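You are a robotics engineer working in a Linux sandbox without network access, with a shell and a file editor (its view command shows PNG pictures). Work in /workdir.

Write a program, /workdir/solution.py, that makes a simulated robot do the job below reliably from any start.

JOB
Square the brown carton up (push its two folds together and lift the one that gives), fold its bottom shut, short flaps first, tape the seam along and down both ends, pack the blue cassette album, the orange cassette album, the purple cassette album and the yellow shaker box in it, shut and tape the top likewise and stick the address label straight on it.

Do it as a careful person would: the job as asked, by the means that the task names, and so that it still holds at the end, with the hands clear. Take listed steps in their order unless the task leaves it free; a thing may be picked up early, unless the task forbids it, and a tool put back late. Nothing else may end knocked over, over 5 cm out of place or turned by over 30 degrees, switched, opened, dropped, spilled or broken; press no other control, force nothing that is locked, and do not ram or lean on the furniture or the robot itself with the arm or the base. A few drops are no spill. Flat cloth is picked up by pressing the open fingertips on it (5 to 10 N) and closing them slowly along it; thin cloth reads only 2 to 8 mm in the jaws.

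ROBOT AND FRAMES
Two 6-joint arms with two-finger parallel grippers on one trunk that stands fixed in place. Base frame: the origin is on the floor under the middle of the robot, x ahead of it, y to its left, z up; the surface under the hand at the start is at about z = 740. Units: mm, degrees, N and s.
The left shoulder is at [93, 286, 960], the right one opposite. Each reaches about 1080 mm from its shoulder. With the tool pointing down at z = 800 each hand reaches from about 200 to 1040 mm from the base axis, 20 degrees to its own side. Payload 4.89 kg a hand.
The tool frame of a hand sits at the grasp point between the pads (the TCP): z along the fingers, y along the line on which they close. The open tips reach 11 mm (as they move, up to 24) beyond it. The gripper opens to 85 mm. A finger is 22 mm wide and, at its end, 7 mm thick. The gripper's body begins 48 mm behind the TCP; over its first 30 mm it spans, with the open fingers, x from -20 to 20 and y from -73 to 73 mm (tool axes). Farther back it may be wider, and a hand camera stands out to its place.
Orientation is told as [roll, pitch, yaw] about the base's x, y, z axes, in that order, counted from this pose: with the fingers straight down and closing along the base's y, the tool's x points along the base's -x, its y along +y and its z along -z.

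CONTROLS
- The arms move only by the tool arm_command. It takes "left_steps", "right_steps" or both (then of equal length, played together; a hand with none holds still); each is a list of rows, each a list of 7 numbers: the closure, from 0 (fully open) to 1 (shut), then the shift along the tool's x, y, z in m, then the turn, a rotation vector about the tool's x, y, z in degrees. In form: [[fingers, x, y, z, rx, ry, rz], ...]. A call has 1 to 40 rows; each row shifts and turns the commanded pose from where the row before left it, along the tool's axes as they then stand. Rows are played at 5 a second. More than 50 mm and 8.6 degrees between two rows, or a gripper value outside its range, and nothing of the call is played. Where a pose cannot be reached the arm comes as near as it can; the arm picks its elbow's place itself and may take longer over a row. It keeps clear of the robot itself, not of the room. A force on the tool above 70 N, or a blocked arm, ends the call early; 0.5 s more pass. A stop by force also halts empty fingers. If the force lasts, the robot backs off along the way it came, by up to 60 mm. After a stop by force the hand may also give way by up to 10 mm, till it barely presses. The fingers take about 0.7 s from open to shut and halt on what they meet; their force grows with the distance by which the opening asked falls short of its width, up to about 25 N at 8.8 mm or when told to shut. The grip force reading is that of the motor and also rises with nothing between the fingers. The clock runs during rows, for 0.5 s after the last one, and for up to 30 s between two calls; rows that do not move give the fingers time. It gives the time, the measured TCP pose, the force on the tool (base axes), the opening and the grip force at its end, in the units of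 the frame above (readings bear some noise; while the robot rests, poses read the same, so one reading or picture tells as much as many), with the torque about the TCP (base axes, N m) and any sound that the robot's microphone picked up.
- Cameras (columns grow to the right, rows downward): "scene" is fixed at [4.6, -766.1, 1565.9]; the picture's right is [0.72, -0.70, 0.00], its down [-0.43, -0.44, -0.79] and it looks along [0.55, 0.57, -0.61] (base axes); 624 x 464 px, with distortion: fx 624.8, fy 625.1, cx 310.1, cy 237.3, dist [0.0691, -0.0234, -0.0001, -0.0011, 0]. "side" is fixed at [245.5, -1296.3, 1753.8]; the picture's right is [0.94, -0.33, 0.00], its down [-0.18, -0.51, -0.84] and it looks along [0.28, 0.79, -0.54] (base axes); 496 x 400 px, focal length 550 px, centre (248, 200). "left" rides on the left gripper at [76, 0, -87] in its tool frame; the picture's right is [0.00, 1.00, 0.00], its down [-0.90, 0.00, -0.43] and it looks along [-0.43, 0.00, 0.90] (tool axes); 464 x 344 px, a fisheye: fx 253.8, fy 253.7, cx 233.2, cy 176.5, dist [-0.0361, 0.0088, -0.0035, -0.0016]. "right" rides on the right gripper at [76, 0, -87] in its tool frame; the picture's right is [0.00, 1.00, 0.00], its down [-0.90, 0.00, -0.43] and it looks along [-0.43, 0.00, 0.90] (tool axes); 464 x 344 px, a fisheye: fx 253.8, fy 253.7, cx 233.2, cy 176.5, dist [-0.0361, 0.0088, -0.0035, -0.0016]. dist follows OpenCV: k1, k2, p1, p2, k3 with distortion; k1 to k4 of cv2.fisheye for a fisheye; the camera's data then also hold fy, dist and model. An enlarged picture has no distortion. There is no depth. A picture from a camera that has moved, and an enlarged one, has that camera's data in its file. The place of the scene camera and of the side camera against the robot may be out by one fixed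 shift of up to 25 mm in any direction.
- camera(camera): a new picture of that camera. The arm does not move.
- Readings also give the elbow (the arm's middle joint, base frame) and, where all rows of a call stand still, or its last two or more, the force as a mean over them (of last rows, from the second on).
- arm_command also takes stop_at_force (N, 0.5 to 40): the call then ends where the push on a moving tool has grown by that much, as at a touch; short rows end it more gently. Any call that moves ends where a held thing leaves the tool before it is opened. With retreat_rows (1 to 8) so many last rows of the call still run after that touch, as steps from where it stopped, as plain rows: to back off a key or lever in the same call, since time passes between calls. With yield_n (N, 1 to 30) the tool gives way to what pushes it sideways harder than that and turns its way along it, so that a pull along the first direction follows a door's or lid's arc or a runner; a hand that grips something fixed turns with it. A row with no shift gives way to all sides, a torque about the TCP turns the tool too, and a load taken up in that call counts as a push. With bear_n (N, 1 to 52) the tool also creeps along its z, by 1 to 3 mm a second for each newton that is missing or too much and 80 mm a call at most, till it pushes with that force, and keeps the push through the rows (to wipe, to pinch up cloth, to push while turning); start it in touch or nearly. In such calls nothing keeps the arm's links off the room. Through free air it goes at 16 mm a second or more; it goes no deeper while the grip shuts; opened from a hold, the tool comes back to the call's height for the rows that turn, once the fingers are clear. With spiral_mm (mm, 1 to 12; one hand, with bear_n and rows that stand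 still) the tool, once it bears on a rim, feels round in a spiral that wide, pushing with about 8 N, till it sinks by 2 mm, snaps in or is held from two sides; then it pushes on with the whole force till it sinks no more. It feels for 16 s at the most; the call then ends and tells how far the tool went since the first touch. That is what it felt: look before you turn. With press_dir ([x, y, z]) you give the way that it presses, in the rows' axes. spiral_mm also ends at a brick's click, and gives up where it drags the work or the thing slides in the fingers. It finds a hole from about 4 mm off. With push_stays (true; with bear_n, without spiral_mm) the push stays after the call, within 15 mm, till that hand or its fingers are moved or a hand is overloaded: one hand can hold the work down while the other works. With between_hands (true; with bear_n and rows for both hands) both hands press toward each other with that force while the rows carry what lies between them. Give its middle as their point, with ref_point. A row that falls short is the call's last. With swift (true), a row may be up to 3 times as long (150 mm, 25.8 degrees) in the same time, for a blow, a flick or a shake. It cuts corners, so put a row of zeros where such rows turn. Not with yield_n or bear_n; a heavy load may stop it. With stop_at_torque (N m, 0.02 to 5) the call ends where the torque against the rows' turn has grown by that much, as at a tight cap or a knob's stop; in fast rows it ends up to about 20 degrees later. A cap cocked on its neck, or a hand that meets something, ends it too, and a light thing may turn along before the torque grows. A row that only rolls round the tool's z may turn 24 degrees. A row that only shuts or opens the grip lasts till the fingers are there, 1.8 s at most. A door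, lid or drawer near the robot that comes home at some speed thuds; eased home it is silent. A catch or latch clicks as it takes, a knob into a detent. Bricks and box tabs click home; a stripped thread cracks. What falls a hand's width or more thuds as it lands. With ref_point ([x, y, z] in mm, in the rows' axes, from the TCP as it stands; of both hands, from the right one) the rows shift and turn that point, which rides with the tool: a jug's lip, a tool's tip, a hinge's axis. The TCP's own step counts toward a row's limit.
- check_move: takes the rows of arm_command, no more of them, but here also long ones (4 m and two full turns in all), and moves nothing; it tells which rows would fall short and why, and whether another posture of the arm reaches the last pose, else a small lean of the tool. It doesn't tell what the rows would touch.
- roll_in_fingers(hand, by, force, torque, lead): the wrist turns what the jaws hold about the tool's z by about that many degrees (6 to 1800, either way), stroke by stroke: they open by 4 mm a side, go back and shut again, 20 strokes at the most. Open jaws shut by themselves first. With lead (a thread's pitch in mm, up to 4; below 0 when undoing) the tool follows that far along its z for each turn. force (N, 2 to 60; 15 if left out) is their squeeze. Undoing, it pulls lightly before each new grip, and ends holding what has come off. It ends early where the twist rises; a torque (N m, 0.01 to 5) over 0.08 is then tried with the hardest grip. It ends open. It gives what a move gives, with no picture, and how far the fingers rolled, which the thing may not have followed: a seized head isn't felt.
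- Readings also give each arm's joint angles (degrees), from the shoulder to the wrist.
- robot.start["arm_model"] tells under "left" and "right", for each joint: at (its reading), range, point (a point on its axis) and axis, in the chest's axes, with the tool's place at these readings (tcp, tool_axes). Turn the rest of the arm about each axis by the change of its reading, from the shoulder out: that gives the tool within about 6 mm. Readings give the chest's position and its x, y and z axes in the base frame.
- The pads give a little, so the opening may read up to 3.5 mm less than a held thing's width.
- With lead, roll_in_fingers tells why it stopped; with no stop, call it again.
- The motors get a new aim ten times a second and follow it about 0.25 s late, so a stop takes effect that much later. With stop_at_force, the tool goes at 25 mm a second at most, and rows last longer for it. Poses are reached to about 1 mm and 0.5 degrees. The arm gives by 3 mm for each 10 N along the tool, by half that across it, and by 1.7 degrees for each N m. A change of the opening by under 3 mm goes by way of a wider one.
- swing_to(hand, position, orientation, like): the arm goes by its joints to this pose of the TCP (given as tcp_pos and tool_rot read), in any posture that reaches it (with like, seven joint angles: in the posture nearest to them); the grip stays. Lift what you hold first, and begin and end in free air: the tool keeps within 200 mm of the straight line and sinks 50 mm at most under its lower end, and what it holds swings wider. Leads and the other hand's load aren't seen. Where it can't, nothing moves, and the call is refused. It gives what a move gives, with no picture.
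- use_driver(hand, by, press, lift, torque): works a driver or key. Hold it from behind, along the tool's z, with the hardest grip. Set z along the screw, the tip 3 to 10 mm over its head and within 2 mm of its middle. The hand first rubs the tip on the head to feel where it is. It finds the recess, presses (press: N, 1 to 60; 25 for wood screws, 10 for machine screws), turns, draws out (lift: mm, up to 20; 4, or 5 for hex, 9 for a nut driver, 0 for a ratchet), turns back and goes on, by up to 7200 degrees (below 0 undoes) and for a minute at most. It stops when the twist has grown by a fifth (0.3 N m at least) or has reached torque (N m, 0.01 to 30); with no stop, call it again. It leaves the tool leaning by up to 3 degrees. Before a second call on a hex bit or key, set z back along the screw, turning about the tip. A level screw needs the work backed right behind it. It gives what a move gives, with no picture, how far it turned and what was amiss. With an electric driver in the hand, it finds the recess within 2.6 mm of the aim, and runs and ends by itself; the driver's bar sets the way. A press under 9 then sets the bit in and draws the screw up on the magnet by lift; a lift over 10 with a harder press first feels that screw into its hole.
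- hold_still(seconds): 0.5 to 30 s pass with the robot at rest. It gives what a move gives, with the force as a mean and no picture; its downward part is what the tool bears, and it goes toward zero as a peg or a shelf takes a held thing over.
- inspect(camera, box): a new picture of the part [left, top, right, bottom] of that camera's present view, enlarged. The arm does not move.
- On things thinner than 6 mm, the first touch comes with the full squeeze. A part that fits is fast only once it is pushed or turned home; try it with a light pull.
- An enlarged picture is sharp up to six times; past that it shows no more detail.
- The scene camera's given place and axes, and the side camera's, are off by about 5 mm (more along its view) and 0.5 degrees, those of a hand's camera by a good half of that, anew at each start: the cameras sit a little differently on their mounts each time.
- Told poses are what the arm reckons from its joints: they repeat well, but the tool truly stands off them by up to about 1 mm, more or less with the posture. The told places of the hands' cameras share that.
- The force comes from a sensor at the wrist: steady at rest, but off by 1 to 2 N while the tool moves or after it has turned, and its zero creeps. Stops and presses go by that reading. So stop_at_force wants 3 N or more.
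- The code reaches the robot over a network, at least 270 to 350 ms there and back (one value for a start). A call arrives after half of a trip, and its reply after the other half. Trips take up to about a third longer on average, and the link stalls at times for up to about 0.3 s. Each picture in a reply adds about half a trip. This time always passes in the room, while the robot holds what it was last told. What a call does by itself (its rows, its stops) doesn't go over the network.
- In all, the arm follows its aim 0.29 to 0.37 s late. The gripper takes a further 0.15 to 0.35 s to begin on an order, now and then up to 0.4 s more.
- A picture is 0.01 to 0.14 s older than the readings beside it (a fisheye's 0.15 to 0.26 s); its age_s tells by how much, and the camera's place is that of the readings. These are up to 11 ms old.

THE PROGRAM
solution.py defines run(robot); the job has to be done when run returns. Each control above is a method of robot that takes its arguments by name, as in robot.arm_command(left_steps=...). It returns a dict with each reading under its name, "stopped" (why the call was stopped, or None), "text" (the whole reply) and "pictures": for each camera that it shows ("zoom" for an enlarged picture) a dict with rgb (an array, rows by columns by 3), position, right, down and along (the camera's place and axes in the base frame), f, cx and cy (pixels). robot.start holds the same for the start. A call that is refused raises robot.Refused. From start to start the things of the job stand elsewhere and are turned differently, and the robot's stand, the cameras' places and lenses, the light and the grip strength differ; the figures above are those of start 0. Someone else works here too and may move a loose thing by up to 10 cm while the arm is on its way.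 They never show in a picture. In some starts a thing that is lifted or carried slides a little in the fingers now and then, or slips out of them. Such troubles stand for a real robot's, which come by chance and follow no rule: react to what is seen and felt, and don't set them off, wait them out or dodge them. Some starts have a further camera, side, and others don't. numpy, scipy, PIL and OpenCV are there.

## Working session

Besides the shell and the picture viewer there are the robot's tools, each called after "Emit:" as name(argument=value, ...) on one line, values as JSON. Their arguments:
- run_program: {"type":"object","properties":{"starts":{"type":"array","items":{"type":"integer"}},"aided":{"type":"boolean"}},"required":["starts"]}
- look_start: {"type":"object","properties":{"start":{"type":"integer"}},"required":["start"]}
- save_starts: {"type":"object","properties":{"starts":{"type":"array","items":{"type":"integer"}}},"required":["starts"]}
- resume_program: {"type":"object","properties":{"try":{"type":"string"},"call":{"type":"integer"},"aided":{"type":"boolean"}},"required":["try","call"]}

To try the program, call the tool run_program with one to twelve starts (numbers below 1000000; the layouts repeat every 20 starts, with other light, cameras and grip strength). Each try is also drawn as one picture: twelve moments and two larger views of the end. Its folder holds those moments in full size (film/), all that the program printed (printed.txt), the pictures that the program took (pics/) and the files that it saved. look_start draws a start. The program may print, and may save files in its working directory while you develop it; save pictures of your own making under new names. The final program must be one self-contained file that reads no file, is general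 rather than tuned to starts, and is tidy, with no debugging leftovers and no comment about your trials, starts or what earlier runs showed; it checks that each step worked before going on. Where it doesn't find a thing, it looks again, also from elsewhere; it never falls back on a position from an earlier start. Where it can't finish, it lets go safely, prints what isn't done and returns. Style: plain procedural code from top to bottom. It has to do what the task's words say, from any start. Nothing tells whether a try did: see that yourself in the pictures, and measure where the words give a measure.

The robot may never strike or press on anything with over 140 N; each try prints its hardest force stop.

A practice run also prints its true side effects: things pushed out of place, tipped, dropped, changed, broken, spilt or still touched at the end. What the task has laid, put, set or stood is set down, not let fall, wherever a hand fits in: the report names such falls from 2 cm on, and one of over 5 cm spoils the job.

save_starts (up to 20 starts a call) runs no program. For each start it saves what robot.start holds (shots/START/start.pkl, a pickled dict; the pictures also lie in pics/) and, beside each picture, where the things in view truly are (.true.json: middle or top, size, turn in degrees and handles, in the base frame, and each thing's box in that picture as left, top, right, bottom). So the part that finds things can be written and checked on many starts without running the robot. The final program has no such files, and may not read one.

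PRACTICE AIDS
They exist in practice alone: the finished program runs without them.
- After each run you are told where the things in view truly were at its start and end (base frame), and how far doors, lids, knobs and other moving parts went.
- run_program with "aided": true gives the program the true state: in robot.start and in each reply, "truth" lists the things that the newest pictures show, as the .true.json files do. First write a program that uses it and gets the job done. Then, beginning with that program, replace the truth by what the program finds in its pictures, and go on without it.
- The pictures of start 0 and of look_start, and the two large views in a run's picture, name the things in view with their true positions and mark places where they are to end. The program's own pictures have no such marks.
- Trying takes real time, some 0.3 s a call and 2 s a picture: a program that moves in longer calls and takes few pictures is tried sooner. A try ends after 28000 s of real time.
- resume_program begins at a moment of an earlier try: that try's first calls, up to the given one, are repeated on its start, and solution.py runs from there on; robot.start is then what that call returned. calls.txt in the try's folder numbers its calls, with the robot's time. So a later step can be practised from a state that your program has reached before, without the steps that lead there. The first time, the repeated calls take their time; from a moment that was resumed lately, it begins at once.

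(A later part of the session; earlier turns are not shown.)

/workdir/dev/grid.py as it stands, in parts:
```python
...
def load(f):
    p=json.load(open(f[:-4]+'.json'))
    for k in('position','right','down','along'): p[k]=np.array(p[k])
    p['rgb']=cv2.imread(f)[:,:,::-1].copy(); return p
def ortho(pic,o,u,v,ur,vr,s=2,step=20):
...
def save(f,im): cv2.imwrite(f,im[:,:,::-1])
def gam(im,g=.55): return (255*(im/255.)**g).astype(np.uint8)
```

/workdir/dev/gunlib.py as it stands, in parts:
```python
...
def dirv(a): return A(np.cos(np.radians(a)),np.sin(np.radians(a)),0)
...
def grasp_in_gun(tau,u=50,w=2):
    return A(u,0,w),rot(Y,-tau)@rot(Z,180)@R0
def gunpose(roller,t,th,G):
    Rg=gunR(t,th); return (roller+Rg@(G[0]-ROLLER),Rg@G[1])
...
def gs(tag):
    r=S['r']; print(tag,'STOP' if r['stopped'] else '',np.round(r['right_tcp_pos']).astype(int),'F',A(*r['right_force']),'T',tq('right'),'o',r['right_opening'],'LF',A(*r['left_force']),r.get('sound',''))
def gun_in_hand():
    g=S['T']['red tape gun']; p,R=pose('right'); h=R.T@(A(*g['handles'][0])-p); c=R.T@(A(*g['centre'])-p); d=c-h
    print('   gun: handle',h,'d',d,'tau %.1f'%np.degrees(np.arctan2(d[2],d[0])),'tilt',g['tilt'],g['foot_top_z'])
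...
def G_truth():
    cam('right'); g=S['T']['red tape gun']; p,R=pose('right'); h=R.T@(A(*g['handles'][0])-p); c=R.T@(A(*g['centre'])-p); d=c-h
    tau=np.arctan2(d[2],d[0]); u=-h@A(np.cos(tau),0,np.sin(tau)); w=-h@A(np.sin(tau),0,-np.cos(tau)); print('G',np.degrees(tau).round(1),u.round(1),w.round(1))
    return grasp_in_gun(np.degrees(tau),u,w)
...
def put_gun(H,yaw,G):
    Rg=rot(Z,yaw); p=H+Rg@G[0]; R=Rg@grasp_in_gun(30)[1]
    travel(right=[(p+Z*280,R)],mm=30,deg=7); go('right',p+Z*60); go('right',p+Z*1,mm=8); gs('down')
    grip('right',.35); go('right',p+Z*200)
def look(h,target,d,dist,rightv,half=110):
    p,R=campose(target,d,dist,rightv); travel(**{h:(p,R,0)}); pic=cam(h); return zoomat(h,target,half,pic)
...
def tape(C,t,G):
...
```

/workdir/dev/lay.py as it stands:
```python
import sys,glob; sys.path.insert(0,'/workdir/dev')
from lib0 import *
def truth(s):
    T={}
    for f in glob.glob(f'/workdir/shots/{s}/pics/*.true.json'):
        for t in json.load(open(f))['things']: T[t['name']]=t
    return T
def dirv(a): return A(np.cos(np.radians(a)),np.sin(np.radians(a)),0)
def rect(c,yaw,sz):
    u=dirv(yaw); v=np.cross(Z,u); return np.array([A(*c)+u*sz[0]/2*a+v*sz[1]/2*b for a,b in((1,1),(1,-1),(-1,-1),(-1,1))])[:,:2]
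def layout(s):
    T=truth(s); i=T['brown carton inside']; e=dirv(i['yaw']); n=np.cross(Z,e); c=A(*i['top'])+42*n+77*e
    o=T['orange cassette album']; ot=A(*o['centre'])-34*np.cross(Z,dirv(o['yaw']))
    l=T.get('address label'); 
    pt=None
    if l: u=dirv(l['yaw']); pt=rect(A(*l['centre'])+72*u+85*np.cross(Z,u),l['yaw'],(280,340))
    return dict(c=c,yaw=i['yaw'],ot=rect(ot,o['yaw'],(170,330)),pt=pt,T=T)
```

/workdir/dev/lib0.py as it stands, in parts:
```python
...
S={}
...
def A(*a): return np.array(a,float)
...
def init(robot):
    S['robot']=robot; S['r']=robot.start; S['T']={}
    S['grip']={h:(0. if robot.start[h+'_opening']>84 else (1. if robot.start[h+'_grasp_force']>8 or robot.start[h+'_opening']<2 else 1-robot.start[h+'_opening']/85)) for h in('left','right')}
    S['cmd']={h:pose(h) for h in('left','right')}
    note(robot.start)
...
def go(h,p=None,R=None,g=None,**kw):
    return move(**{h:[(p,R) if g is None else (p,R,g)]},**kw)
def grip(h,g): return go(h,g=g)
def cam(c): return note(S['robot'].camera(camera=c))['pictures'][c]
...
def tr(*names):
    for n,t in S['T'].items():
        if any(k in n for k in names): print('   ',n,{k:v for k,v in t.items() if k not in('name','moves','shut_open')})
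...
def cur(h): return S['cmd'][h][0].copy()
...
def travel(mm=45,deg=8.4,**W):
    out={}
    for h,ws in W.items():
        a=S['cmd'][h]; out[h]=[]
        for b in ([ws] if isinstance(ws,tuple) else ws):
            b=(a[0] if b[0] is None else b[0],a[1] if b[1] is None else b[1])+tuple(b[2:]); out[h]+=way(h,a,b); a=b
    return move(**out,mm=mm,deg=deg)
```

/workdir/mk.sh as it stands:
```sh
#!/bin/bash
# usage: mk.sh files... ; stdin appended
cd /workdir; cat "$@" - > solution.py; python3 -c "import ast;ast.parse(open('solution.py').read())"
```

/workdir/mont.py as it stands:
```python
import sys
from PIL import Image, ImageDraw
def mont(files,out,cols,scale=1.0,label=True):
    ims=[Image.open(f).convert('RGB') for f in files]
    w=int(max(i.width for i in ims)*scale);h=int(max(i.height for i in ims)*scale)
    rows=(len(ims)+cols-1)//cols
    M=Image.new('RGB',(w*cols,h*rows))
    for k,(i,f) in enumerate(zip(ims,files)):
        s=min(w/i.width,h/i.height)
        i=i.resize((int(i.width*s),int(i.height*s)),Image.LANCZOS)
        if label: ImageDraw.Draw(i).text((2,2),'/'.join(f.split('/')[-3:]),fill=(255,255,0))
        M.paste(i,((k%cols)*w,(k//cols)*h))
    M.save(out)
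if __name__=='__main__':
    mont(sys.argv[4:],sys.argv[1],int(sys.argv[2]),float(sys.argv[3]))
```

Emit:
resume_program(try="032_start9", call=195, aided=true)

```text
start 9: the program crashed; ended at 532 s after 19 calls; force stops 0; side effects: to carton back top is still touched; to carton front top is still touched; picture: runs/033_start9/film.png
truly, at the start (base frame, mm): brown carton middle [561.0, 154.0, 742.0], turned -88.0 degrees; blue cassette album middle [673.0, 403.0, 780.0], turned -78.0 degrees; brown carton inside top [519.0, 152.0, 821.0], turned -88.0 degrees; orange cassette album middle [745.0, 420.0, 780.0], turned -76.0 degrees; purple cassette album middle [817.0, 438.0, 780.0], turned -74.0 degrees; yellow shaker box middle [600.0, 375.0, 778.0], turned -72.0 degrees; address label middle [469.0, -247.0, 819.0], turned -95.0 degrees; brown carton back wall middle [568.0, -1.0, 751.0], turned to 178.0 degrees (shut 90.0, open 0.0); brown carton right wall middle [569.0, -39.0, 744.0], turned to 2.0 degrees (shut 90.0, open 0.0); brown carton back bottom flap middle [480.0, -5.0, 751.0], turned to 0.0 degrees (shut 90.0, open 0.0); brown carton right bottom flap middle [486.0, -42.0, 744.0], turned to -0.0 degrees (shut 90.0, open 0.0); brown carton back top flap middle [655.0, 3.0, 751.0], turned to 0.0 degrees (shut 90.0, open 0.0); brown carton right top flap middle [653.0, -35.0, 744.0], turned to -0.0 degrees (shut 90.0, open 0.0); order tray middle [712.0, 412.0, 746.0], turned -76.0 degrees; label feeder middle [495.0, -249.0, 781.0], turned -95.0 degrees; red patch plug middle [788.0, 579.0, 751.0], turned -90.0 degrees
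truly, at the end (base frame, mm): brown carton middle [516.0, -49.0, 790.0], turned 154.0 degrees; blue cassette album middle [624.0, -26.0, 783.0], turned -116.0 degrees; brown carton inside top [551.0, 22.0, 748.0], turned 154.0 degrees; orange cassette album middle [472.0, 50.0, 783.0], turned -116.0 degrees; purple cassette album middle [518.0, 28.0, 783.0], turned -116.0 degrees; yellow shaker box middle [575.0, 10.0, 786.0], turned -116.0 degrees; address label middle [469.0, -247.0, 819.0], turned -95.0 degrees; brown carton right top flap middle [482.0, 57.0, 835.0], turned to 89.3 degrees (shut 90.0, open 0.0); brown carton right wall middle [446.0, 74.0, 790.0], turned to 89.6 degrees (shut 90.0, open 0.0); brown carton back top flap middle [568.0, 58.0, 842.0], turned to 83.8 degrees (shut 90.0, open 0.0); brown carton front top flap middle [533.0, -14.0, 842.0], turned to 84.3 degrees (shut 90.0, open 0.0); brown carton right bottom flap middle [482.0, 57.0, 745.0], turned to 89.7 degrees (shut 90.0, open 0.0); brown carton back wall middle [586.0, 93.0, 790.0], turned to 90.4 degrees (shut 90.0, open 0.0); brown carton back bottom flap middle [568.0, 58.0, 742.0], turned to 90.0 degrees (shut 90.0, open 0.0); brown carton front bottom flap middle [534.0, -14.0, 742.0], turned to 90.0 degrees (shut 90.0, open 0.0); brown carton left top flap middle [620.0, -13.0, 835.0], turned to 89.4 degrees (shut 90.0, open 0.0)
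truly, parts that move: brown carton back wall turns from 90 (shut) to 0 (open) degrees: 178 at the start, 90.4 to 178 on the way, 90.4 at the end; brown carton right wall turns from 90 (shut) to 0 (open) degrees: 2 at the start, 2 to 89.6 on the way, 89.6 at the end; brown carton back bottom flap turns from 90 (shut) to 0 (open) degrees: 0 at the start, 0 to 90 on the way, 90 at the end; brown carton right bottom flap turns from 90 (shut) to 0 (open) degrees: -0 at the start, -0 to 89.8 on the way, 89.7 at the end; brown carton back top flap turns from 90 (shut) to 0 (open) degrees: 0 at the start, 0 to 90.3 on the way, 83.8 at the end; brown carton right top flap turns from 90 (shut) to 0 (open) degrees: -0 at the start, -0 to 90.9 on the way, 89.3 at the end; brown carton front top flap turns from 90 (shut) to 0 (open) degrees: 0.5 at the start, -0.2 to 90.3 on the way, 84.3 at the end; brown carton left top flap turns from 90 (shut) to 0 (open) degrees: 0 at the start, -1.1 to 90.4 on the way, 89.4 at the end
5  70 908] F[-2  0  0] r[619 -38 904] F[-2  1  0] bt=-0 bw=90 fb=90 ft=0 lb=90 lt=-1 lw=90 rt=0 rw=90 c[558  18 790] y154.0
short  l[459  39 860] F[-1 -3  4] r[535   3 848] F[ 0 -1  3] bb=90 bt=-0 bw=90 fb=90 ft=-0 lt=90 rb=90 rt=91 rw=90 c[550  22 790] y153.0
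pre2  l[598 124 915] F[-1 -1 -2] r[534   3 849] F[ 0 -1  4] bb=90 bt=-0 bw=90 fb=90 ft=-0 lt=90 rb=90 rt=90 rw=90 c[550  22 790] y153.0
first  l[562  51 854] F[-5 -4 13] r[534   3 849] F[1 0 3] bb=90 bt=90 bw=90 fb=90 ft=-0 lt=90 rb=90 rt=90 rw=90 c[550  22 790] y153.0
pre3  l[562  51 854] F[-5 -5 13] r[536 -92 916] F[-1  1  1] bb=90 bt=90 bw=90 fb=90 ft=-0 lt=90 rb=90 rt=90 rw=90 c[550  22 790] y153.0
second  l[563  52 854] F[-4 -4 13] r[571 -22 853] F[ 0  6 11] bb=90 bt=90 bw=90 fb=90 ft=90 lb=90 lt=90 lw=90 rt=90 c[551  22 790] y154.0
hold  l[480  57 853] F[ 1 -2 11] r[571 -23 853] F[ 0  4 11] bt=88 fb=90 ft=90 lb=90 lt=90 lw=90 rb=90 rt=90 rw=90 c[551  22 790] y154.0
off  l[480  57 853] F[ 1 -1 12] r[547 -70 957] F[-2  1  0] bb=90 bt=89 bw=90 fb=90 ft=90 lt=90 rb=90 rt=90 rw=90 c[551  22 790] y154.0
  !! stopped in row 7 (right hand): the held thing left the tool; the commanded pose is now the measured one
G 130.9 433.9 -249.9
  !! right hand out of reach, approached as far as the arm can: row 20 (row 20: joint 3 at its end (1 is at the shoulder); short by 5.0 mm and 1.0 degrees)
Traceback (most recent call last):
  File "solution.py", line 255, in run
    tape(C,t,G)
    ~~~~^^^^^^^
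  File "solution.py", line 203, in tape
    f0=0; run_((-145,-60,-90,0,110),mm=20); f0=force('right')
          ~~~~^^^^^^^^^^^^^^^^^^^^^^^^^^^^
  File "solution.py", line 196, in run_
    move(right=[roll_pose(C,t,G,*p,off) for p in pts],mm=mm,deg=3)
    ~~~~^^^^^^^^^^^^^^^^^^^^^^^^^^^^^^^^^^^^^^^^^^^^^^^^^^^^^^^^^^
  File "solution.py", line 64, in move
    if any(np.linalg.norm(pose(h)[0]-S['cmd'][h][0])>25 for h in W) and not r['stopped'] and not kw: raise RuntimeError('fell short %s'%[(h,pose(h)[0],S['cmd'][h][0]) for h in W])
                                                                                                     ^^^^^^^^^^^^^^^^^^^^^^^^^^^^^^^^^^^^^^^^^^^^^^^^^^^^^^^^^^^^^^^^^^^^^^^^^^^^^^
RuntimeError: fell short [('right', array([750.9, 102. , 765.1]), array([759.9, 198.2, 582.3]))]
```

```bash
cd /workdir && head -3 runs/033_start9/printed.txt; tail -20 runs/033_start9/calls.txt | tr '\n' ';'; python3 mont.py /tmp/m.png 3 0.8 $(ls runs/033_start9/film/*.png | tail -6)
```

```text
pre  l[395  70 908] F[-2  0  0] r[619 -38 904] F[-2  1  0] bt=-0 bw=90 fb=90 ft=0 lb=90 lt=-1 lw=90 rt=0 rw=90 c[558  18 790] y154.0
short  l[459  39 860] F[-1 -3  4] r[535   3 848] F[ 0 -1  3] bb=90 bt=-0 bw=90 fb=90 ft=-0 lt=90 rb=90 rt=91 rw=90 c[550  22 790] y153.0
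pre2  l[598 124 915] F[-1 -1 -2] r[534   3 849] F[ 0 -1  4] bb=90 bt=-0 bw=90 fb=90 ft=-0 lt=90 rb=90 rt=90 rw=90 c[550  22 790] y153.0
195 460.5 s inspect;196 464.9 s arm_command;197 469.3 s arm_command;198 473.7 s arm_command;199 479.5 s arm_command;200 483.1 s arm_command;201 486.5 s arm_command;202 490.3 s arm_command;203 495.3 s arm_command;204 497.5 s arm_command;205 499.3 s arm_command;206 499.7 s camera;207 509.0 s arm_command;208 511.8 s arm_command;209 513.6 s arm_command;210 515.9 s arm_command;211 518.0 s arm_command;212 526.3 s arm_command;213 526.6 s camera;214 531.8 s arm_command;
```

View /tmp/m.png

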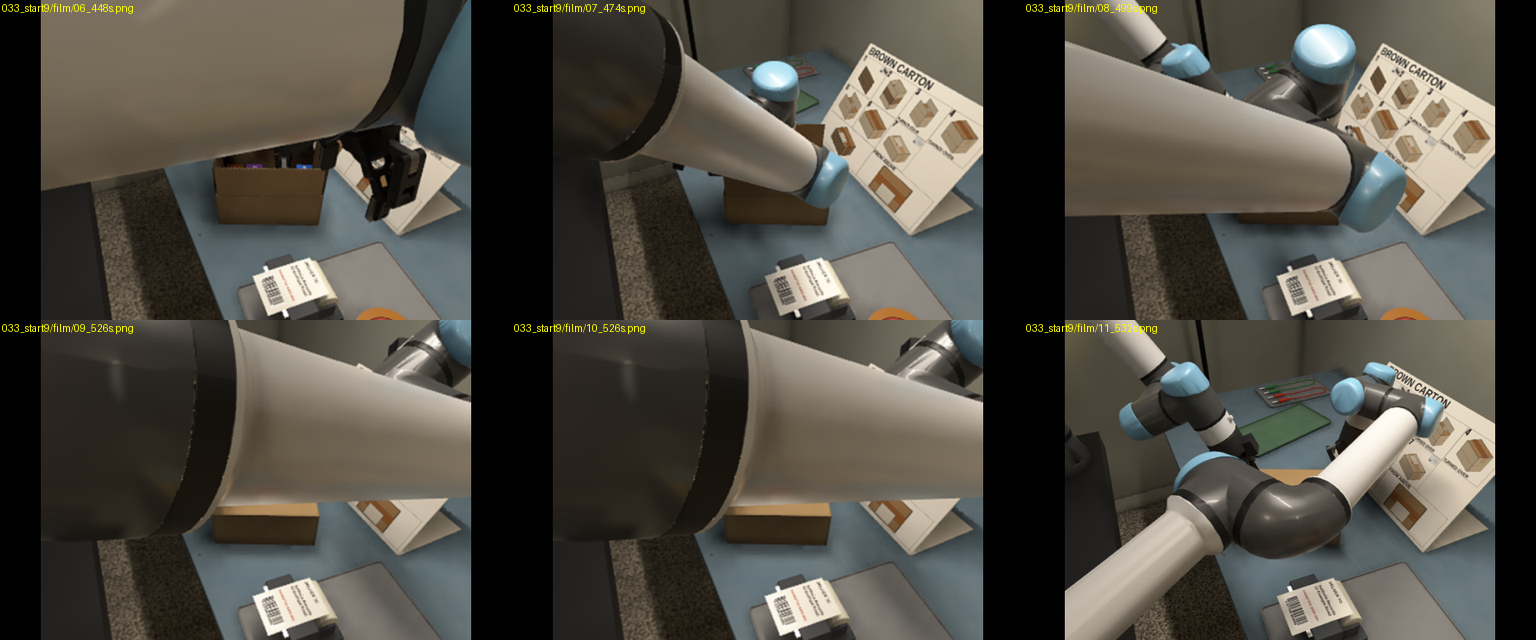

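```bash
cd /workdir && ls runs/033_start9/pics; python3 -c "
from PIL import Image
i=Image.open('runs/033_start9/film.png'); print(i.size); w,h=i.size; i.crop((0,int(h*.55),w,h)).save('/tmp/a.png')"; python3 mont.py /tmp/m.png 2 0.6 /tmp/a.png runs/033_start9/pics/*right.png
```

```text
245_zoom.json
245_zoom.png
258_side.json
258_side.png
266_right.json
266_right.png
(1280, 1000)
```

View /tmp/m.png

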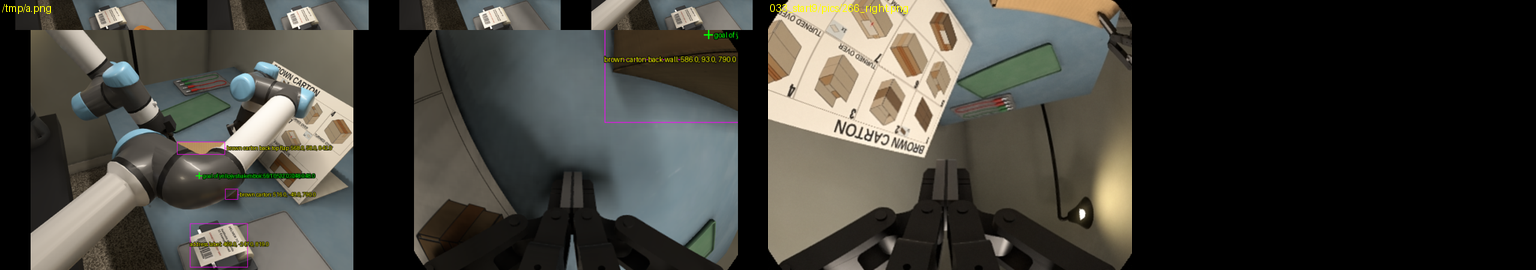

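```bash
cd /workdir && ./mk.sh dev/lib0.py dev/gunlib.py dev/flaplib.py <<'E'
def run(robot):
    init(robot); S['grip']['right']=.35
    C=A(551,22,841); t=dirv(154); w=np.cross(Z,t)
    cam('right'); tr('gun'); p=cur('right')
    grip('right',1); gs('shut'); print(S['r']['right_grasp_force'])
    go('right',p+Z*60,mm=10); gs(60); cam('right'); gun_in_hand()
    go('right',p+Z*280,mm=25); gs(280); cam('right'); tr('gun')
    if S['r']['right_opening']<10:
        look('right',A(500,-400,760),-Z,330,Y); tr('gun'); return
    travel(right=[gunpose(C-t*150+Z*60,t,95,grasp_in_gun(40,46,0))],mm=30,deg=7); G=G_truth()
    assert S['r']['right_opening']>10
    tape(C,t,G)
    go('left',cur('left')+Z*150-w*100)
    put_gun(A(440,-400,773),-5,G_truth())
    look('right',C-t*118-Z*30,-Z*.7+t*.5-w*.6,260,t)
    look('right',A(450,-247,815),-Z*.6+Y*.8,220,X)
    look('right',A(470,-247,815),-Z,220,Y)
    look('left',C+t*118-Z*30,-Z-t,260,-w)
E
```

```text
(no output)
```

Emit:
resume_program(try="033_start9", call=208, aided=true)

```text
start 9: the program ran to its end; ended at 641 s after 57 calls; force stops 0; side effects: none; picture: runs/034_start9/film.png
truly, at the start (base frame, mm): brown carton middle [561.0, 154.0, 742.0], turned -88.0 degrees; blue cassette album middle [673.0, 403.0, 780.0], turned -78.0 degrees; brown carton inside top [519.0, 152.0, 821.0], turned -88.0 degrees; orange cassette album middle [745.0, 420.0, 780.0], turned -76.0 degrees; purple cassette album middle [817.0, 438.0, 780.0], turned -74.0 degrees; yellow shaker box middle [600.0, 375.0, 778.0], turned -72.0 degrees; address label middle [469.0, -247.0, 819.0], turned -95.0 degrees; brown carton back wall middle [568.0, -1.0, 751.0], turned to 178.0 degrees (shut 90.0,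 open 0.0); brown carton right wall middle [569.0, -39.0, 744.0], turned to 2.0 degrees (shut 90.0, open 0.0); brown carton back bottom flap middle [480.0, -5.0, 751.0], turned to 0.0 degrees (shut 90.0, open 0.0); brown carton right bottom flap middle [486.0, -42.0, 744.0], turned to -0.0 degrees (shut 90.0, open 0.0); brown carton back top flap middle [655.0, 3.0, 751.0], turned to 0.0 degrees (shut 90.0, open 0.0); brown carton right top flap middle [653.0, -35.0, 744.0], turned to -0.0 degrees (shut 90.0, open 0.0); order tray middle [712.0, 412.0, 746.0], turned -76.0 degrees; label feeder middle [495.0, -249.0, 781.0], turned -95.0 degrees; red patch plug middle [788.0, 579.0, 751.0], turned -90.0 degrees
truly, at the end (base frame, mm): brown carton middle [518.0, -45.0, 790.0], turned 154.0 degrees; address label middle [469.0, -247.0, 819.0], turned -95.0 degrees; label feeder middle [495.0, -249.0, 781.0], turned -95.0 degrees; brown carton right top flap middle [484.0, 60.0, 834.0], turned to 89.9 degrees (shut 90.0, open 0.0); brown carton right wall middle [448.0, 78.0, 790.0], turned to 89.6 degrees (shut 90.0, open 0.0); packing tray middle [547.0, -326.0, 744.0], turned -95.0 degrees; red tape gun middle [532.0, -392.0, 773.0], turned -5.0 degrees; brown carton right bottom flap middle [484.0, 60.0, 745.0], turned to 89.7 degrees (shut 90.0, open 0.0); brown carton front top flap middle [536.0, -10.0, 838.0], turned to 90.0 degrees (shut 90.0, open 0.0); brown carton back top flap middle [570.0, 62.0, 838.0], turned to 90.2 degrees (shut 90.0, open 0.0); brown carton back wall middle [588.0, 98.0, 790.0], turned to 90.4 degrees (shut 90.0, open 0.0); brown carton front bottom flap middle [536.0, -10.0, 742.0], turned to 90.0 degrees (shut 90.0, open 0.0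); purple patch plug middle [788.0, -478.0, 751.0], turned -90.0 degrees; purple patch plug middle [788.0, -519.0, 751.0], turned -90.0 degrees
truly, parts that move: brown carton back wall turns from 90 (shut) to 0 (open) degrees: 178 at the start, 90.4 to 178 on the way, 90.4 at the end; brown carton right wall turns from 90 (shut) to 0 (open) degrees: 2 at the start, 2 to 89.6 on the way, 89.6 at the end; brown carton back bottom flap turns from 90 (shut) to 0 (open) degrees: 0 at the start, 0 to 90 on the way, 90 at the end; brown carton right bottom flap turns from 90 (shut) to 0 (open) degrees: -0 at the start, -0 to 89.7 on the way, 89.7 at the end; brown carton back top flap turns from 90 (shut) to 0 (open) degrees: 0 at the start, 0 to 90.3 on the way, 90.2 at the end; brown carton right top flap turns from 90 (shut) to 0 (open) degrees: -0 at the start, -0 to 90.9 on the way, 89.9 at the end; brown carton front top flap turns from 90 (shut) to 0 (open) degrees: 0.5 at the start, -0.2 to 90.3 on the way, 90 at the end; brown carton left top flap turns from 90 (shut) to 0 (open) degrees: -1.1 at the start, -1.1 to 90.4 on the way, 89.9 at the end
[440.0, -400.0, 1060.0]]}
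G 39.7 48.4 0.5
[-145  -60  -90    0  110] F [ 2.2 -0.4 -2.7] 22.0 LF [ 0.  2. 13.] off [0. 0. 0.]
  !! heard: rip
[-132  -60  -90    4  110] F [-4.1  0.2 -0.4] 22.0 LF [-1.  2. 13.] off [-0.2 -0.   0. ]
[-132  -60  -90    8  110] F [-7.1 -0.7 -0.4] 22.3 LF [ 0.  2. 13.] off [-0.2 -0.   0. ]
  !! heard: snap, rip, rip
[-132  -10  -90    5   90] F [-4.2  0.2 -0.8] 22.3 LF [ 0.  2. 13.] off [-0.2 -0.   0. ]
[-132   -4  -90    4   84] F [-2.5  0.2 -0.3] 22.3 LF [ 0.  2. 13.] off [-0.2 -0.   0. ]
[-130    2  -60    4   76] F [-1.5  0.3  1.9] 22.3 LF [ 0.  2. 13.] off [-0.2 -0.   0. ]
[-125    7  -35    4   70] F [-0.9  0.5  0.4] 22.0 LF [ 0.  2. 12.] off [-0.2 -0.   0. ]
[-121   10  -35    4   66] F [-0.7  0.1  1.4] 22.0 LF [ 1.  2. 12.] off [-0.2 -0.   0. ]
[-116   13  -12    4   64] F [0.2 0.8 1. ] 22.0 LF [-0.  2. 12.] off [-0.2 -0.   0. ]
[-110   13    0    4   64] F [0.9 0.5 1.1] 22.0 LF [-0.  2. 12.] off [-0.2 -0.   0. ]
[-106   13    0    6   64] F [0.5 0.7 2.7] 22.0 LF [ 0.  2. 12.] off [-0.2 -0.  -1.5]
  !! heard: rip
[-55  13   0   8  80] F [-0.1  0.3  7.3] 22.0 LF [-0.  3. 12.] off [-0.2 -0.  -1.7]
side  l[578  79 854] F[-9 -3 37] r[ 601   -5 1042] F[-2  2  4] bb=90 bt=90 bw=90 ft=90 lb=90 lt=90 lw=90 rt=90 c[551  22 790] y154.0
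  !! heard: rip, rip, rip, rip
[70 13  0  7 48] F [0.2 0.4 7.5] 22.0 LF [ 6.  7. 37.] off [-0.2 -0.  -1.4]
  !! heard: rip
[108  13   0   5  38] F [0.3 1.5 5.9] 22.0 LF [ 6.  6. 37.] off [-0.2 -0.  -0.7]
[121  10  35   3  38] F [ 1.3  1.1 -0.3] 22.0 LF [ 6.  7. 37.] off [-0.2 -0.  -0.7]
[130   2  60   2  38] F [1.4 0.7 0.2] 22.0 LF [ 6.  7. 38.] off [-0.2 -0.  -0.7]
  !! heard: rip
[132  -4  90   2  38] F [4.  0.4 1.1] 22.0 LF [ 6.  7. 37.] off [-0.2 -0.  -0.7]
[132 -10  90   5  38] F [7.7 0.3 0.4] 22.3 LF [ 5.  7. 37.] off [ 3.1  0.  -0.7]
[132 -63  90   5  38] F [5.  0.4 0.7] 22.3 LF [ 5.  7. 37.] off [ 3.1  0.  -0.7]
[132 -63  90   1  44] F [ 1.6  0.9 -0.1] 22.3 LF [ 5.  7. 37.] off [ 3.1  0.  -0.7]
[132 -63  90   1  48] F [ 1.4  0.6 -0.4] 22.3 LF [ 5.  7. 37.] off [ 3.1  0.  -0.7]
  !! heard: snap
[132 -63  90   1  52] F [ 2.3  0.6 -0.1] 22.3 LF [ 5.  7. 36.] off [ 3.1  0.  -0.7]
[165  50  90   0  66] F [ 1.1  0.2 -0.1] 22.3 LF [ 5.  6. 37.] off [ 3.1  0.  -0.7]
  l[579  79 854] F[-7 -3 37] r[ 358  114 1074] F[-3  2 -3] bb=90 bt=90 bw=90 ft=90 lb=90 lt=90 lw=90 rt=90 c[551  22 790] y154.0
G 39.7 47.3 0.5
down  [ 486 -405  776] F [-1.2 -0.7  2.3] T [-0.05, -0.22, 0.2] o 22.0 LF [-1.5 -1.3 -1.2]
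```

```bash
cd /workdir && head -8 runs/034_start9/printed.txt; tail -1 runs/034_start9/calls.txt; python3 mont.py /tmp/m.png 3 1.0 $(ls runs/034_start9/pics/*_zoom.png | tail -6)
```

```text
    red tape gun {'centre': [533.0, -392.0, 773.0], 'size': [307.0, 125.0, 58.0], 'yaw': -5.0, 'tilt': 0, 'foot_top_z': [744.0, 802.0], 'handles': [[438.0, -401.0, 773.0]]}
shut  [ 489 -405  776] F [-0.7 -0.5  4.8] T [-0.06, -0.05, 0.31] o 22.0 LF [-0.6 -0.8 12.7] 
23.8
60  [ 489 -405  835] F [-1.6 -0.2 -2.9] T [-0.15, 0.15, 0.29] o 22.0 LF [-0.9 -0.9 12.9] 
   gun: handle [-42.3  -0.8 -26.9] d [ 77.2 -16.4  52.1] tau 34.0 tilt 4 [789.0, 870.0]
280  [ 489 -405 1055] F [-1.7  0.  -2.8] T [-0.16, 0.16, 0.29] o 22.0 LF [-0.2 -1.3 13.3] 
    red tape gun {'centre': [534.0, -392.0, 1049.0], 'size': [307.0, 125.0, 58.0], 'yaw': -5.0, 'tilt': 7, 'foot_top_z': [1002.0, 1096.0], 'handles': [[440.0, -400.0, 1060.0]]}
G 39.7 48.4 0.5
265 640.6 s inspect
```

View /tmp/m.png

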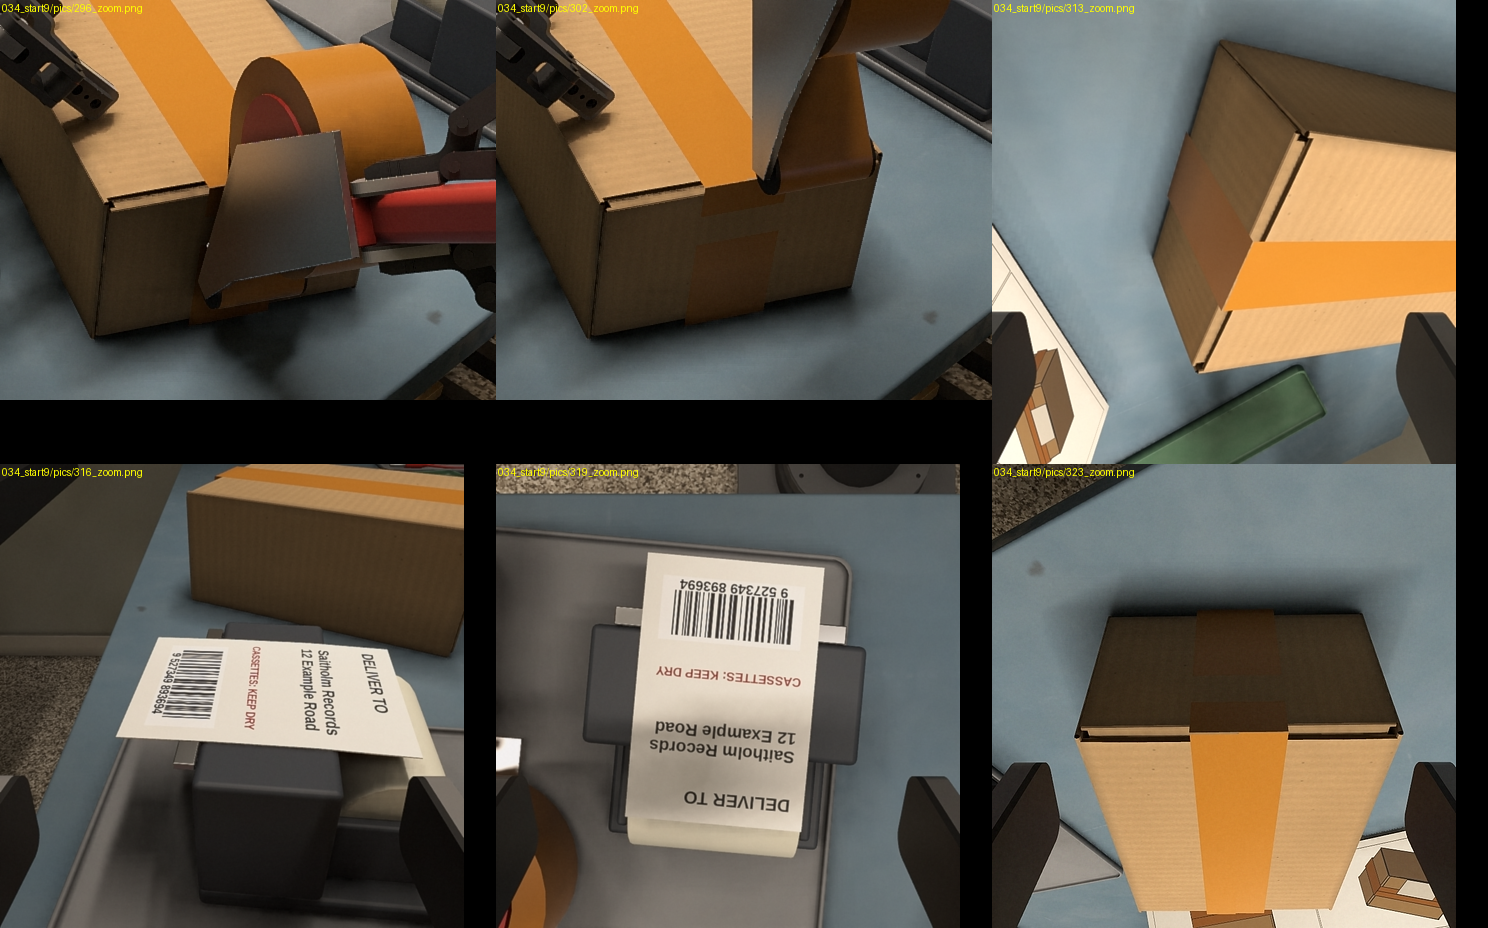

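```bash
cd /workdir && python3 - <<'E'
import sys; sys.path.insert(0,'dev')
from grid import *
from lay import dirv
t=dirv(154); w=np.cross(Z,t); ims=[]
for f,C,s in(('030_start9/pics/164',A(556,18,916),-1),('030_start9/pics/167',A(556,18,916),1),('034_start9/pics/313',A(553,26,840),-1),('034_start9/pics/323',A(553,26,840),1),('030_start9/pics/145',A(556,18,916),1),('034_start9/pics/296',A(551,22,840),1)):
    ims.append(gam(ortho(load('runs/'+f+'_zoom.png'),C+t*118.6*s,w*s,Z,(-80,80),(-110,10),s=3,step=10),.5))
save('/tmp/m.png',np.vstack([np.hstack(ims[0:2]+ims[4:5]),np.hstack(ims[2:4]+ims[5:])]))
E
```

```text
(no output)
```

View /tmp/m.png

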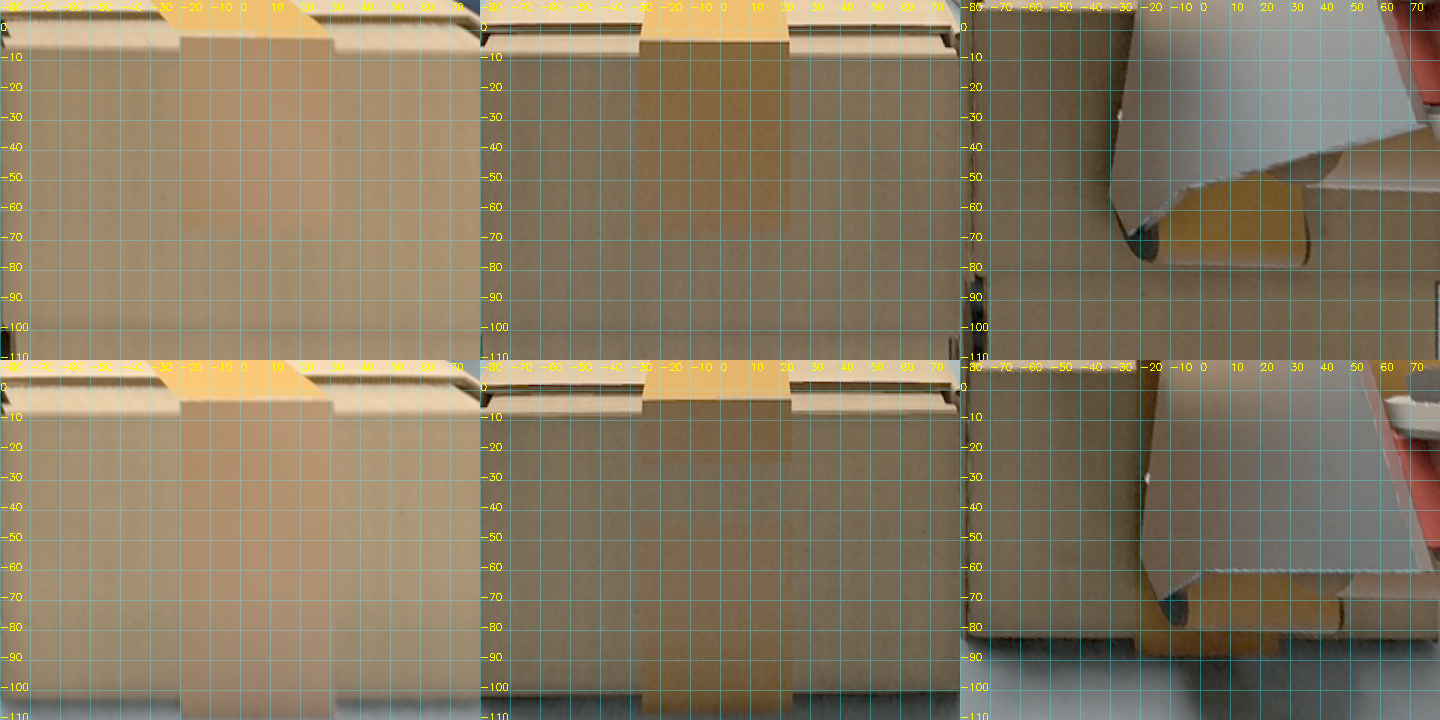

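```bash
cd /workdir && ls runs/02[6-9]_start9/pics/*.png | sed 's/runs.//;s/_start9.pics//' | tr '\n' ' '; grep -h -B1 -A1 heard runs/029_start9/printed.txt | cut -c1-60 | head -60
```

```text
026/129_left.png 026/131_side.png 026/132_zoom.png 026/135_side.png 026/136_zoom.png 026/138_side.png 026/139_zoom.png 026/142_side.png 026/143_zoom.png 026/145_side.png 026/146_zoom.png 026/148_side.png 026/149_zoom.png 026/151_side.png 026/152_zoom.png 026/156_right.png 026/164_right.png 026/165_zoom.png 026/168_left.png 026/169_zoom.png 027/120_scene.png 027/121_zoom.png 027/139_side.png 027/140_zoom.png 027/148_side.png 027/149_zoom.png 028/128_side.png 028/135_side.png 028/136_zoom.png 028/144_side.png 028/145_zoom.png 028/147_right.png 028/156_right.png 028/157_zoom.png 028/159_left.png 028/160_zoom.png 029/129_side.png 029/137_side.png 029/138_zoom.png 029/146_side.png 029/147_zoom.png 029/149_right.png 029/157_right.png 029/158_zoom.png 029/161_left.png 029/162_zoom.png [-132  -60  -90    8  110] F [-6.3 -1.   0. ] 22.3 LF [ 1.  
  !! heard: rip, rip
[-132  -10  -90    5  100] F [-3.6 -0.1 -0.8] 22.3 LF [ 1.  
--
side  l[583  72 931] F[-7 -1 22] r[ 584    4 1121] F[-2  2  
  !! heard: snap, rip, rip, rip
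[70 13  0  7 48] F [-0.1  1.3  5.9] 22.0 LF [ 4.  4. 21.] of
  !! heard: rip
[108  13   0   5  38] F [1.2 0.6 5.5] 22.0 LF [ 5.  3. 21.] 
  !! heard: rip
[132  -7  90   0  38] F [3.6 0.6 0.7] 22.0 LF [ 4.  3. 21.] 
[132 -10  90   5  38] F [6.8 0.3 0.8] 22.9 LF [ 4.  3. 21.] 
  !! heard: rip
[132 -75  90   6  38] F [7.3 0.6 1.5] 23.2 LF [ 3.  4. 20.] 
--
[132 -75  90   3  60] F [18.7  0.1 15.1] 23.6 LF [-5.  4. 15
  !! heard: snap
[165  50  90   0  66] F [ 0.7  0.4 -0.3] 22.9 LF [-3.  4. 17
```

```bash
cd /workdir && python3 - <<'E'
import sys; sys.path.insert(0,'dev')
from grid import *
from lay import dirv
t=dirv(154); w=np.cross(Z,t); rows=[]
for f,g,C in(('026_start9/pics/165','026_start9/pics/169',A(556,18,916)),('028_start9/pics/157','028_start9/pics/160',A(556,18,916)),('029_start9/pics/158','029_start9/pics/162',A(556,18,916))):
    a=load('runs/'+f+'_zoom.png'); b=load('runs/'+g+'_zoom.png')
    rows.append(np.hstack([gam(ortho(a,C-t*118.6,Z,w,(-100,10),(-50,50),s=3,step=10),.5),ortho(b,C,t,w,(-130,130),(-50,50),s=3,step=10),gam(ortho(b,C+t*118.6,-Z,w,(-10,100),(-50,50),s=3,step=10),.5)]))
save('/tmp/m.png',np.vstack(rows))
E
```

```text
(no output)
```

View /tmp/m.png

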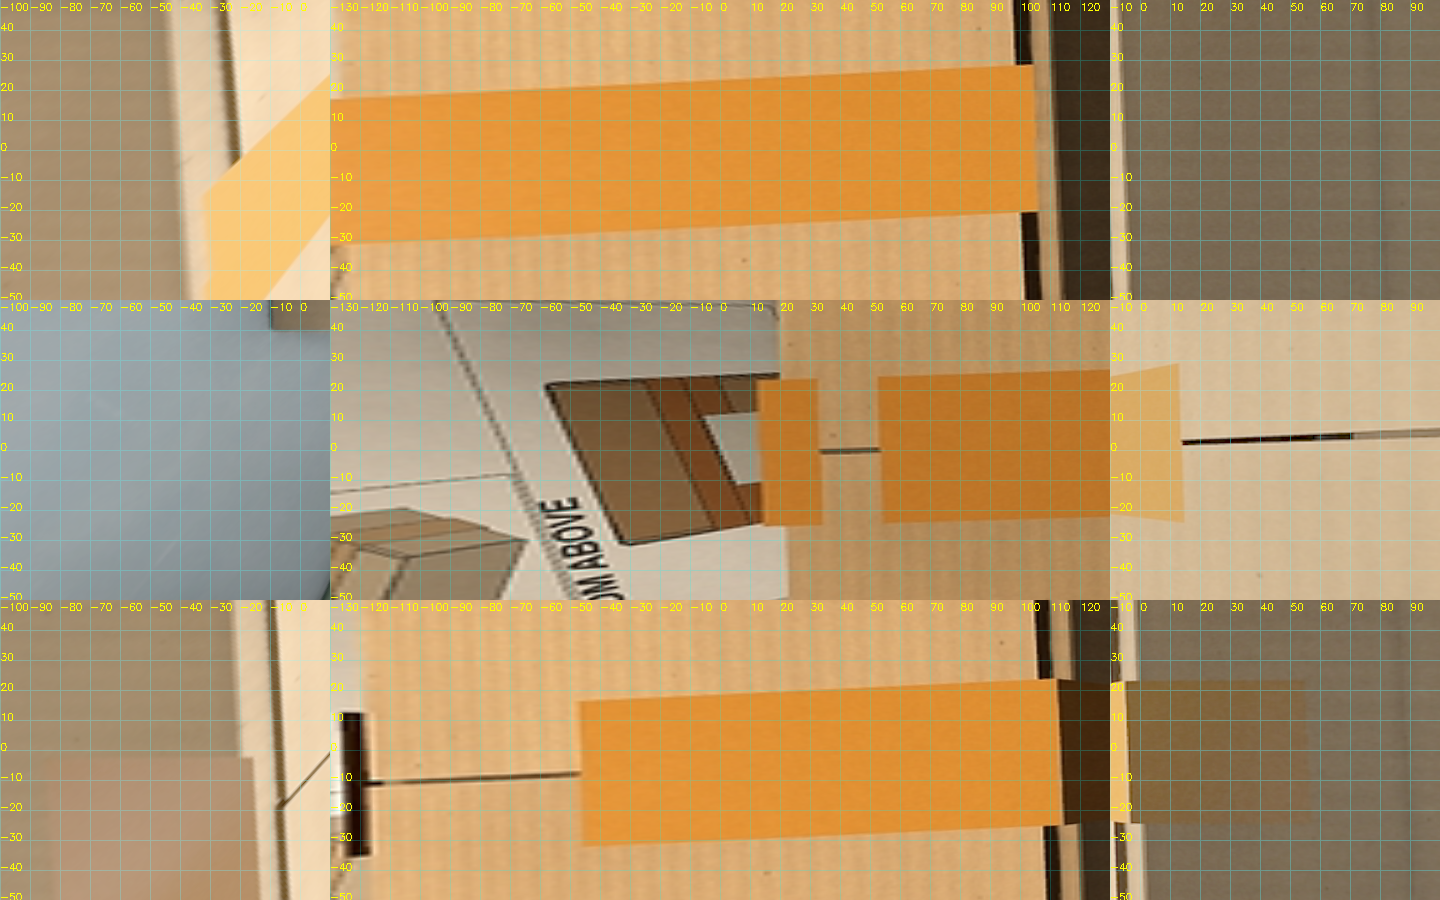

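```bash
cd /workdir && for n in 026 027 029; do echo == $n; sed 's/ LF.*//;s/ T \[.*//;s/  */ /g' runs/${n}_start9/printed.txt | grep -v '^side\|^ l\[' | cut -c1-64 | tr '\n' '|' | cut -c1-1500; echo; done
```

```text
== 026
 !! stopped in row 4 (left hand): the held thing left the tool; | !! heard: rip, rip, rip, rip, rip|(116, 8, 40) [117. -0. 8.] F [1.3 0.2 2.5]|(124, -5, 38) [126. -2. 1.] F [ 8.4 -0.5 13. ]|(124, -30, 38) [126. -1. -31.] F [ 0.9 0.5 -0.1]|(124, -60, 38) [124. -1. -59.] F [1.2 0.1 0.7]|(124, -60, 46) [124. -0. -59.] F [1.8 0.4 0.2]|(124, -60, 54) [124. 0. -59.] F [1.4 0.5 0.4]| !! heard: snap|(124, -60, 60) [128. -0. -59.] F [5.4 0.5 2.4]|(124, -60, 66) [130. -0. -57.] F [8.2 0.7 5.8]|(160, -50, 66) [159. 1. -49.] F [ 0.6 -0.3 0.3]|(160, 50, 66) [160. 0. 51.] F [ 0.8 0.5 -0.1]|G 33.6 47.6 -1.3|down [ 488 -404 775] F [-1.7 -0.1 1.3]|

== 027
(-145, -65, 110) [-145. 1. -66.] F [-0.7 -0.2 -0.6]|(-116, -65, 110) [-124. -0. -67.] F [-7.4 -0.2 0.9]| !! heard: rip|(-116, -15, 110) [-123. 1. -17.] F [-5.7 -0.3 -0.8]| !! heard: rip, rip|(-114, 11, 120) [-118. 1. 11.] F [-5.8 0.1 2.6]| !! heard: rip|(-40, 10, 95) [-42. 2. 13.] F [-2.8 1.6 -0.4]| !! stopped in row 4 (left hand): the held thing left the tool; | !! heard: snap, rip, rip|(114, 8, 42) [117. 2. 8.] F [-0.5 0.9 1.1]|(119, 7, 42) [121. 2. 8.] F [0.4 1.1 0.8]| !! heard: rip|(123, 4, 42) [125. 2. 7.] F [2.1 1.1 5.7]|(126, 0, 42) [131. 2. 2.] F [5.9 1. 7.2]|(126, -6, 42) [131. -1. 1.] F [10.1 0.8 15.7]|(123, -12, 42) [129. -2. 1.] F [15.6 0.2 24.3]|(120, -16, 42) [126. -3. -1.] F [18.3 0.1 28.4]|(120, -45, 42) [123. 1. -45.] F [0.3 0.8 0.6]|(117, -47, 42) [119. 2. -46.] F [0.8 0.9 0.1]|(117, -77, 42) [119. 2. -76.] F [0.4 0.8 0. ]|(124, -77, 50) [126. 2. -76.] F [ 0.7 0.6 -0.2]|(124, -77, 54) [126. 2. -76.]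 F [ 0.5 0.7 -0.6]|(124, -77, 58) [128. 2. -75.] F [3. 0.3 1.4]|(124, -77, 62) [133. 1. -74.] F [10.3 1.5 6.3]|(160, -60, 62) [162. 2. -59.] F [-0. -0.1 0. ]|(160, 50, 66) [162. 3. 51.] F [-0.1 0.6 -0.7]|

== 029
[-145 -60 -90 0 110] F [ 2.4 -0.7 -2.7] 22.0|[-132 -60 -90 4 110] F [-3.8 -0.4 0.4] 22.0|[-132 -60 -90 8 110] F [-6.3 -1. 0. ] 22.3| !! heard: rip, rip|[-132 -10 -90 5 100] F [-3.6 -0.1 -0.8] 22.3|[-111 13 0 0 78] F [-1.1 0.2 3.3] 22.0|[-108 13 0 6 76] F [-0.8 0.1 9.1] 22.0|[-45 13 0 8 76] F [-0.6 0.1 9.2] 22.0| !! stopped in row 4 (left hand): the held thing left the tool; | !! heard: snap, rip, rip, rip|[70 13 0 7 48] F [-0.1 1.3 5.9] 22.0| !! heard: rip|[108 13 0 5 38] F [1.2 0.6 5.5] 22.0| !! heard: rip|[132 -7 90 0 38] F [3.6 0.6 0.7] 22.0|[132 -10 90 5 38] F [6.8 0.3 0.8] 22.9| !! heard: rip|[132 -75 90 6 38] F [7.3 0.6 1.5] 23.2|[132 -75 90 3 44] F [5.2 0.4 1.2] 23.2|[132 -75 90 3 48] F [11.7 0.7 4.5] 23.2|[132 -75 90 3 52] F [14.4 0.3 8. ] 23.2|[132 -75 90 3 56] F [14.1 1.1 10.6] 23.2|[132 -75 90 3 60] F [18.7 0.1 15.1] 23.6| !! heard: snap|[165 50 90 0 66] F [ 0.7 0.4 -0.3] 22.9|G 37.4 44.9 -2.2|down [ 489 -405 775] F [-1.1 0.1 0.7]|
```

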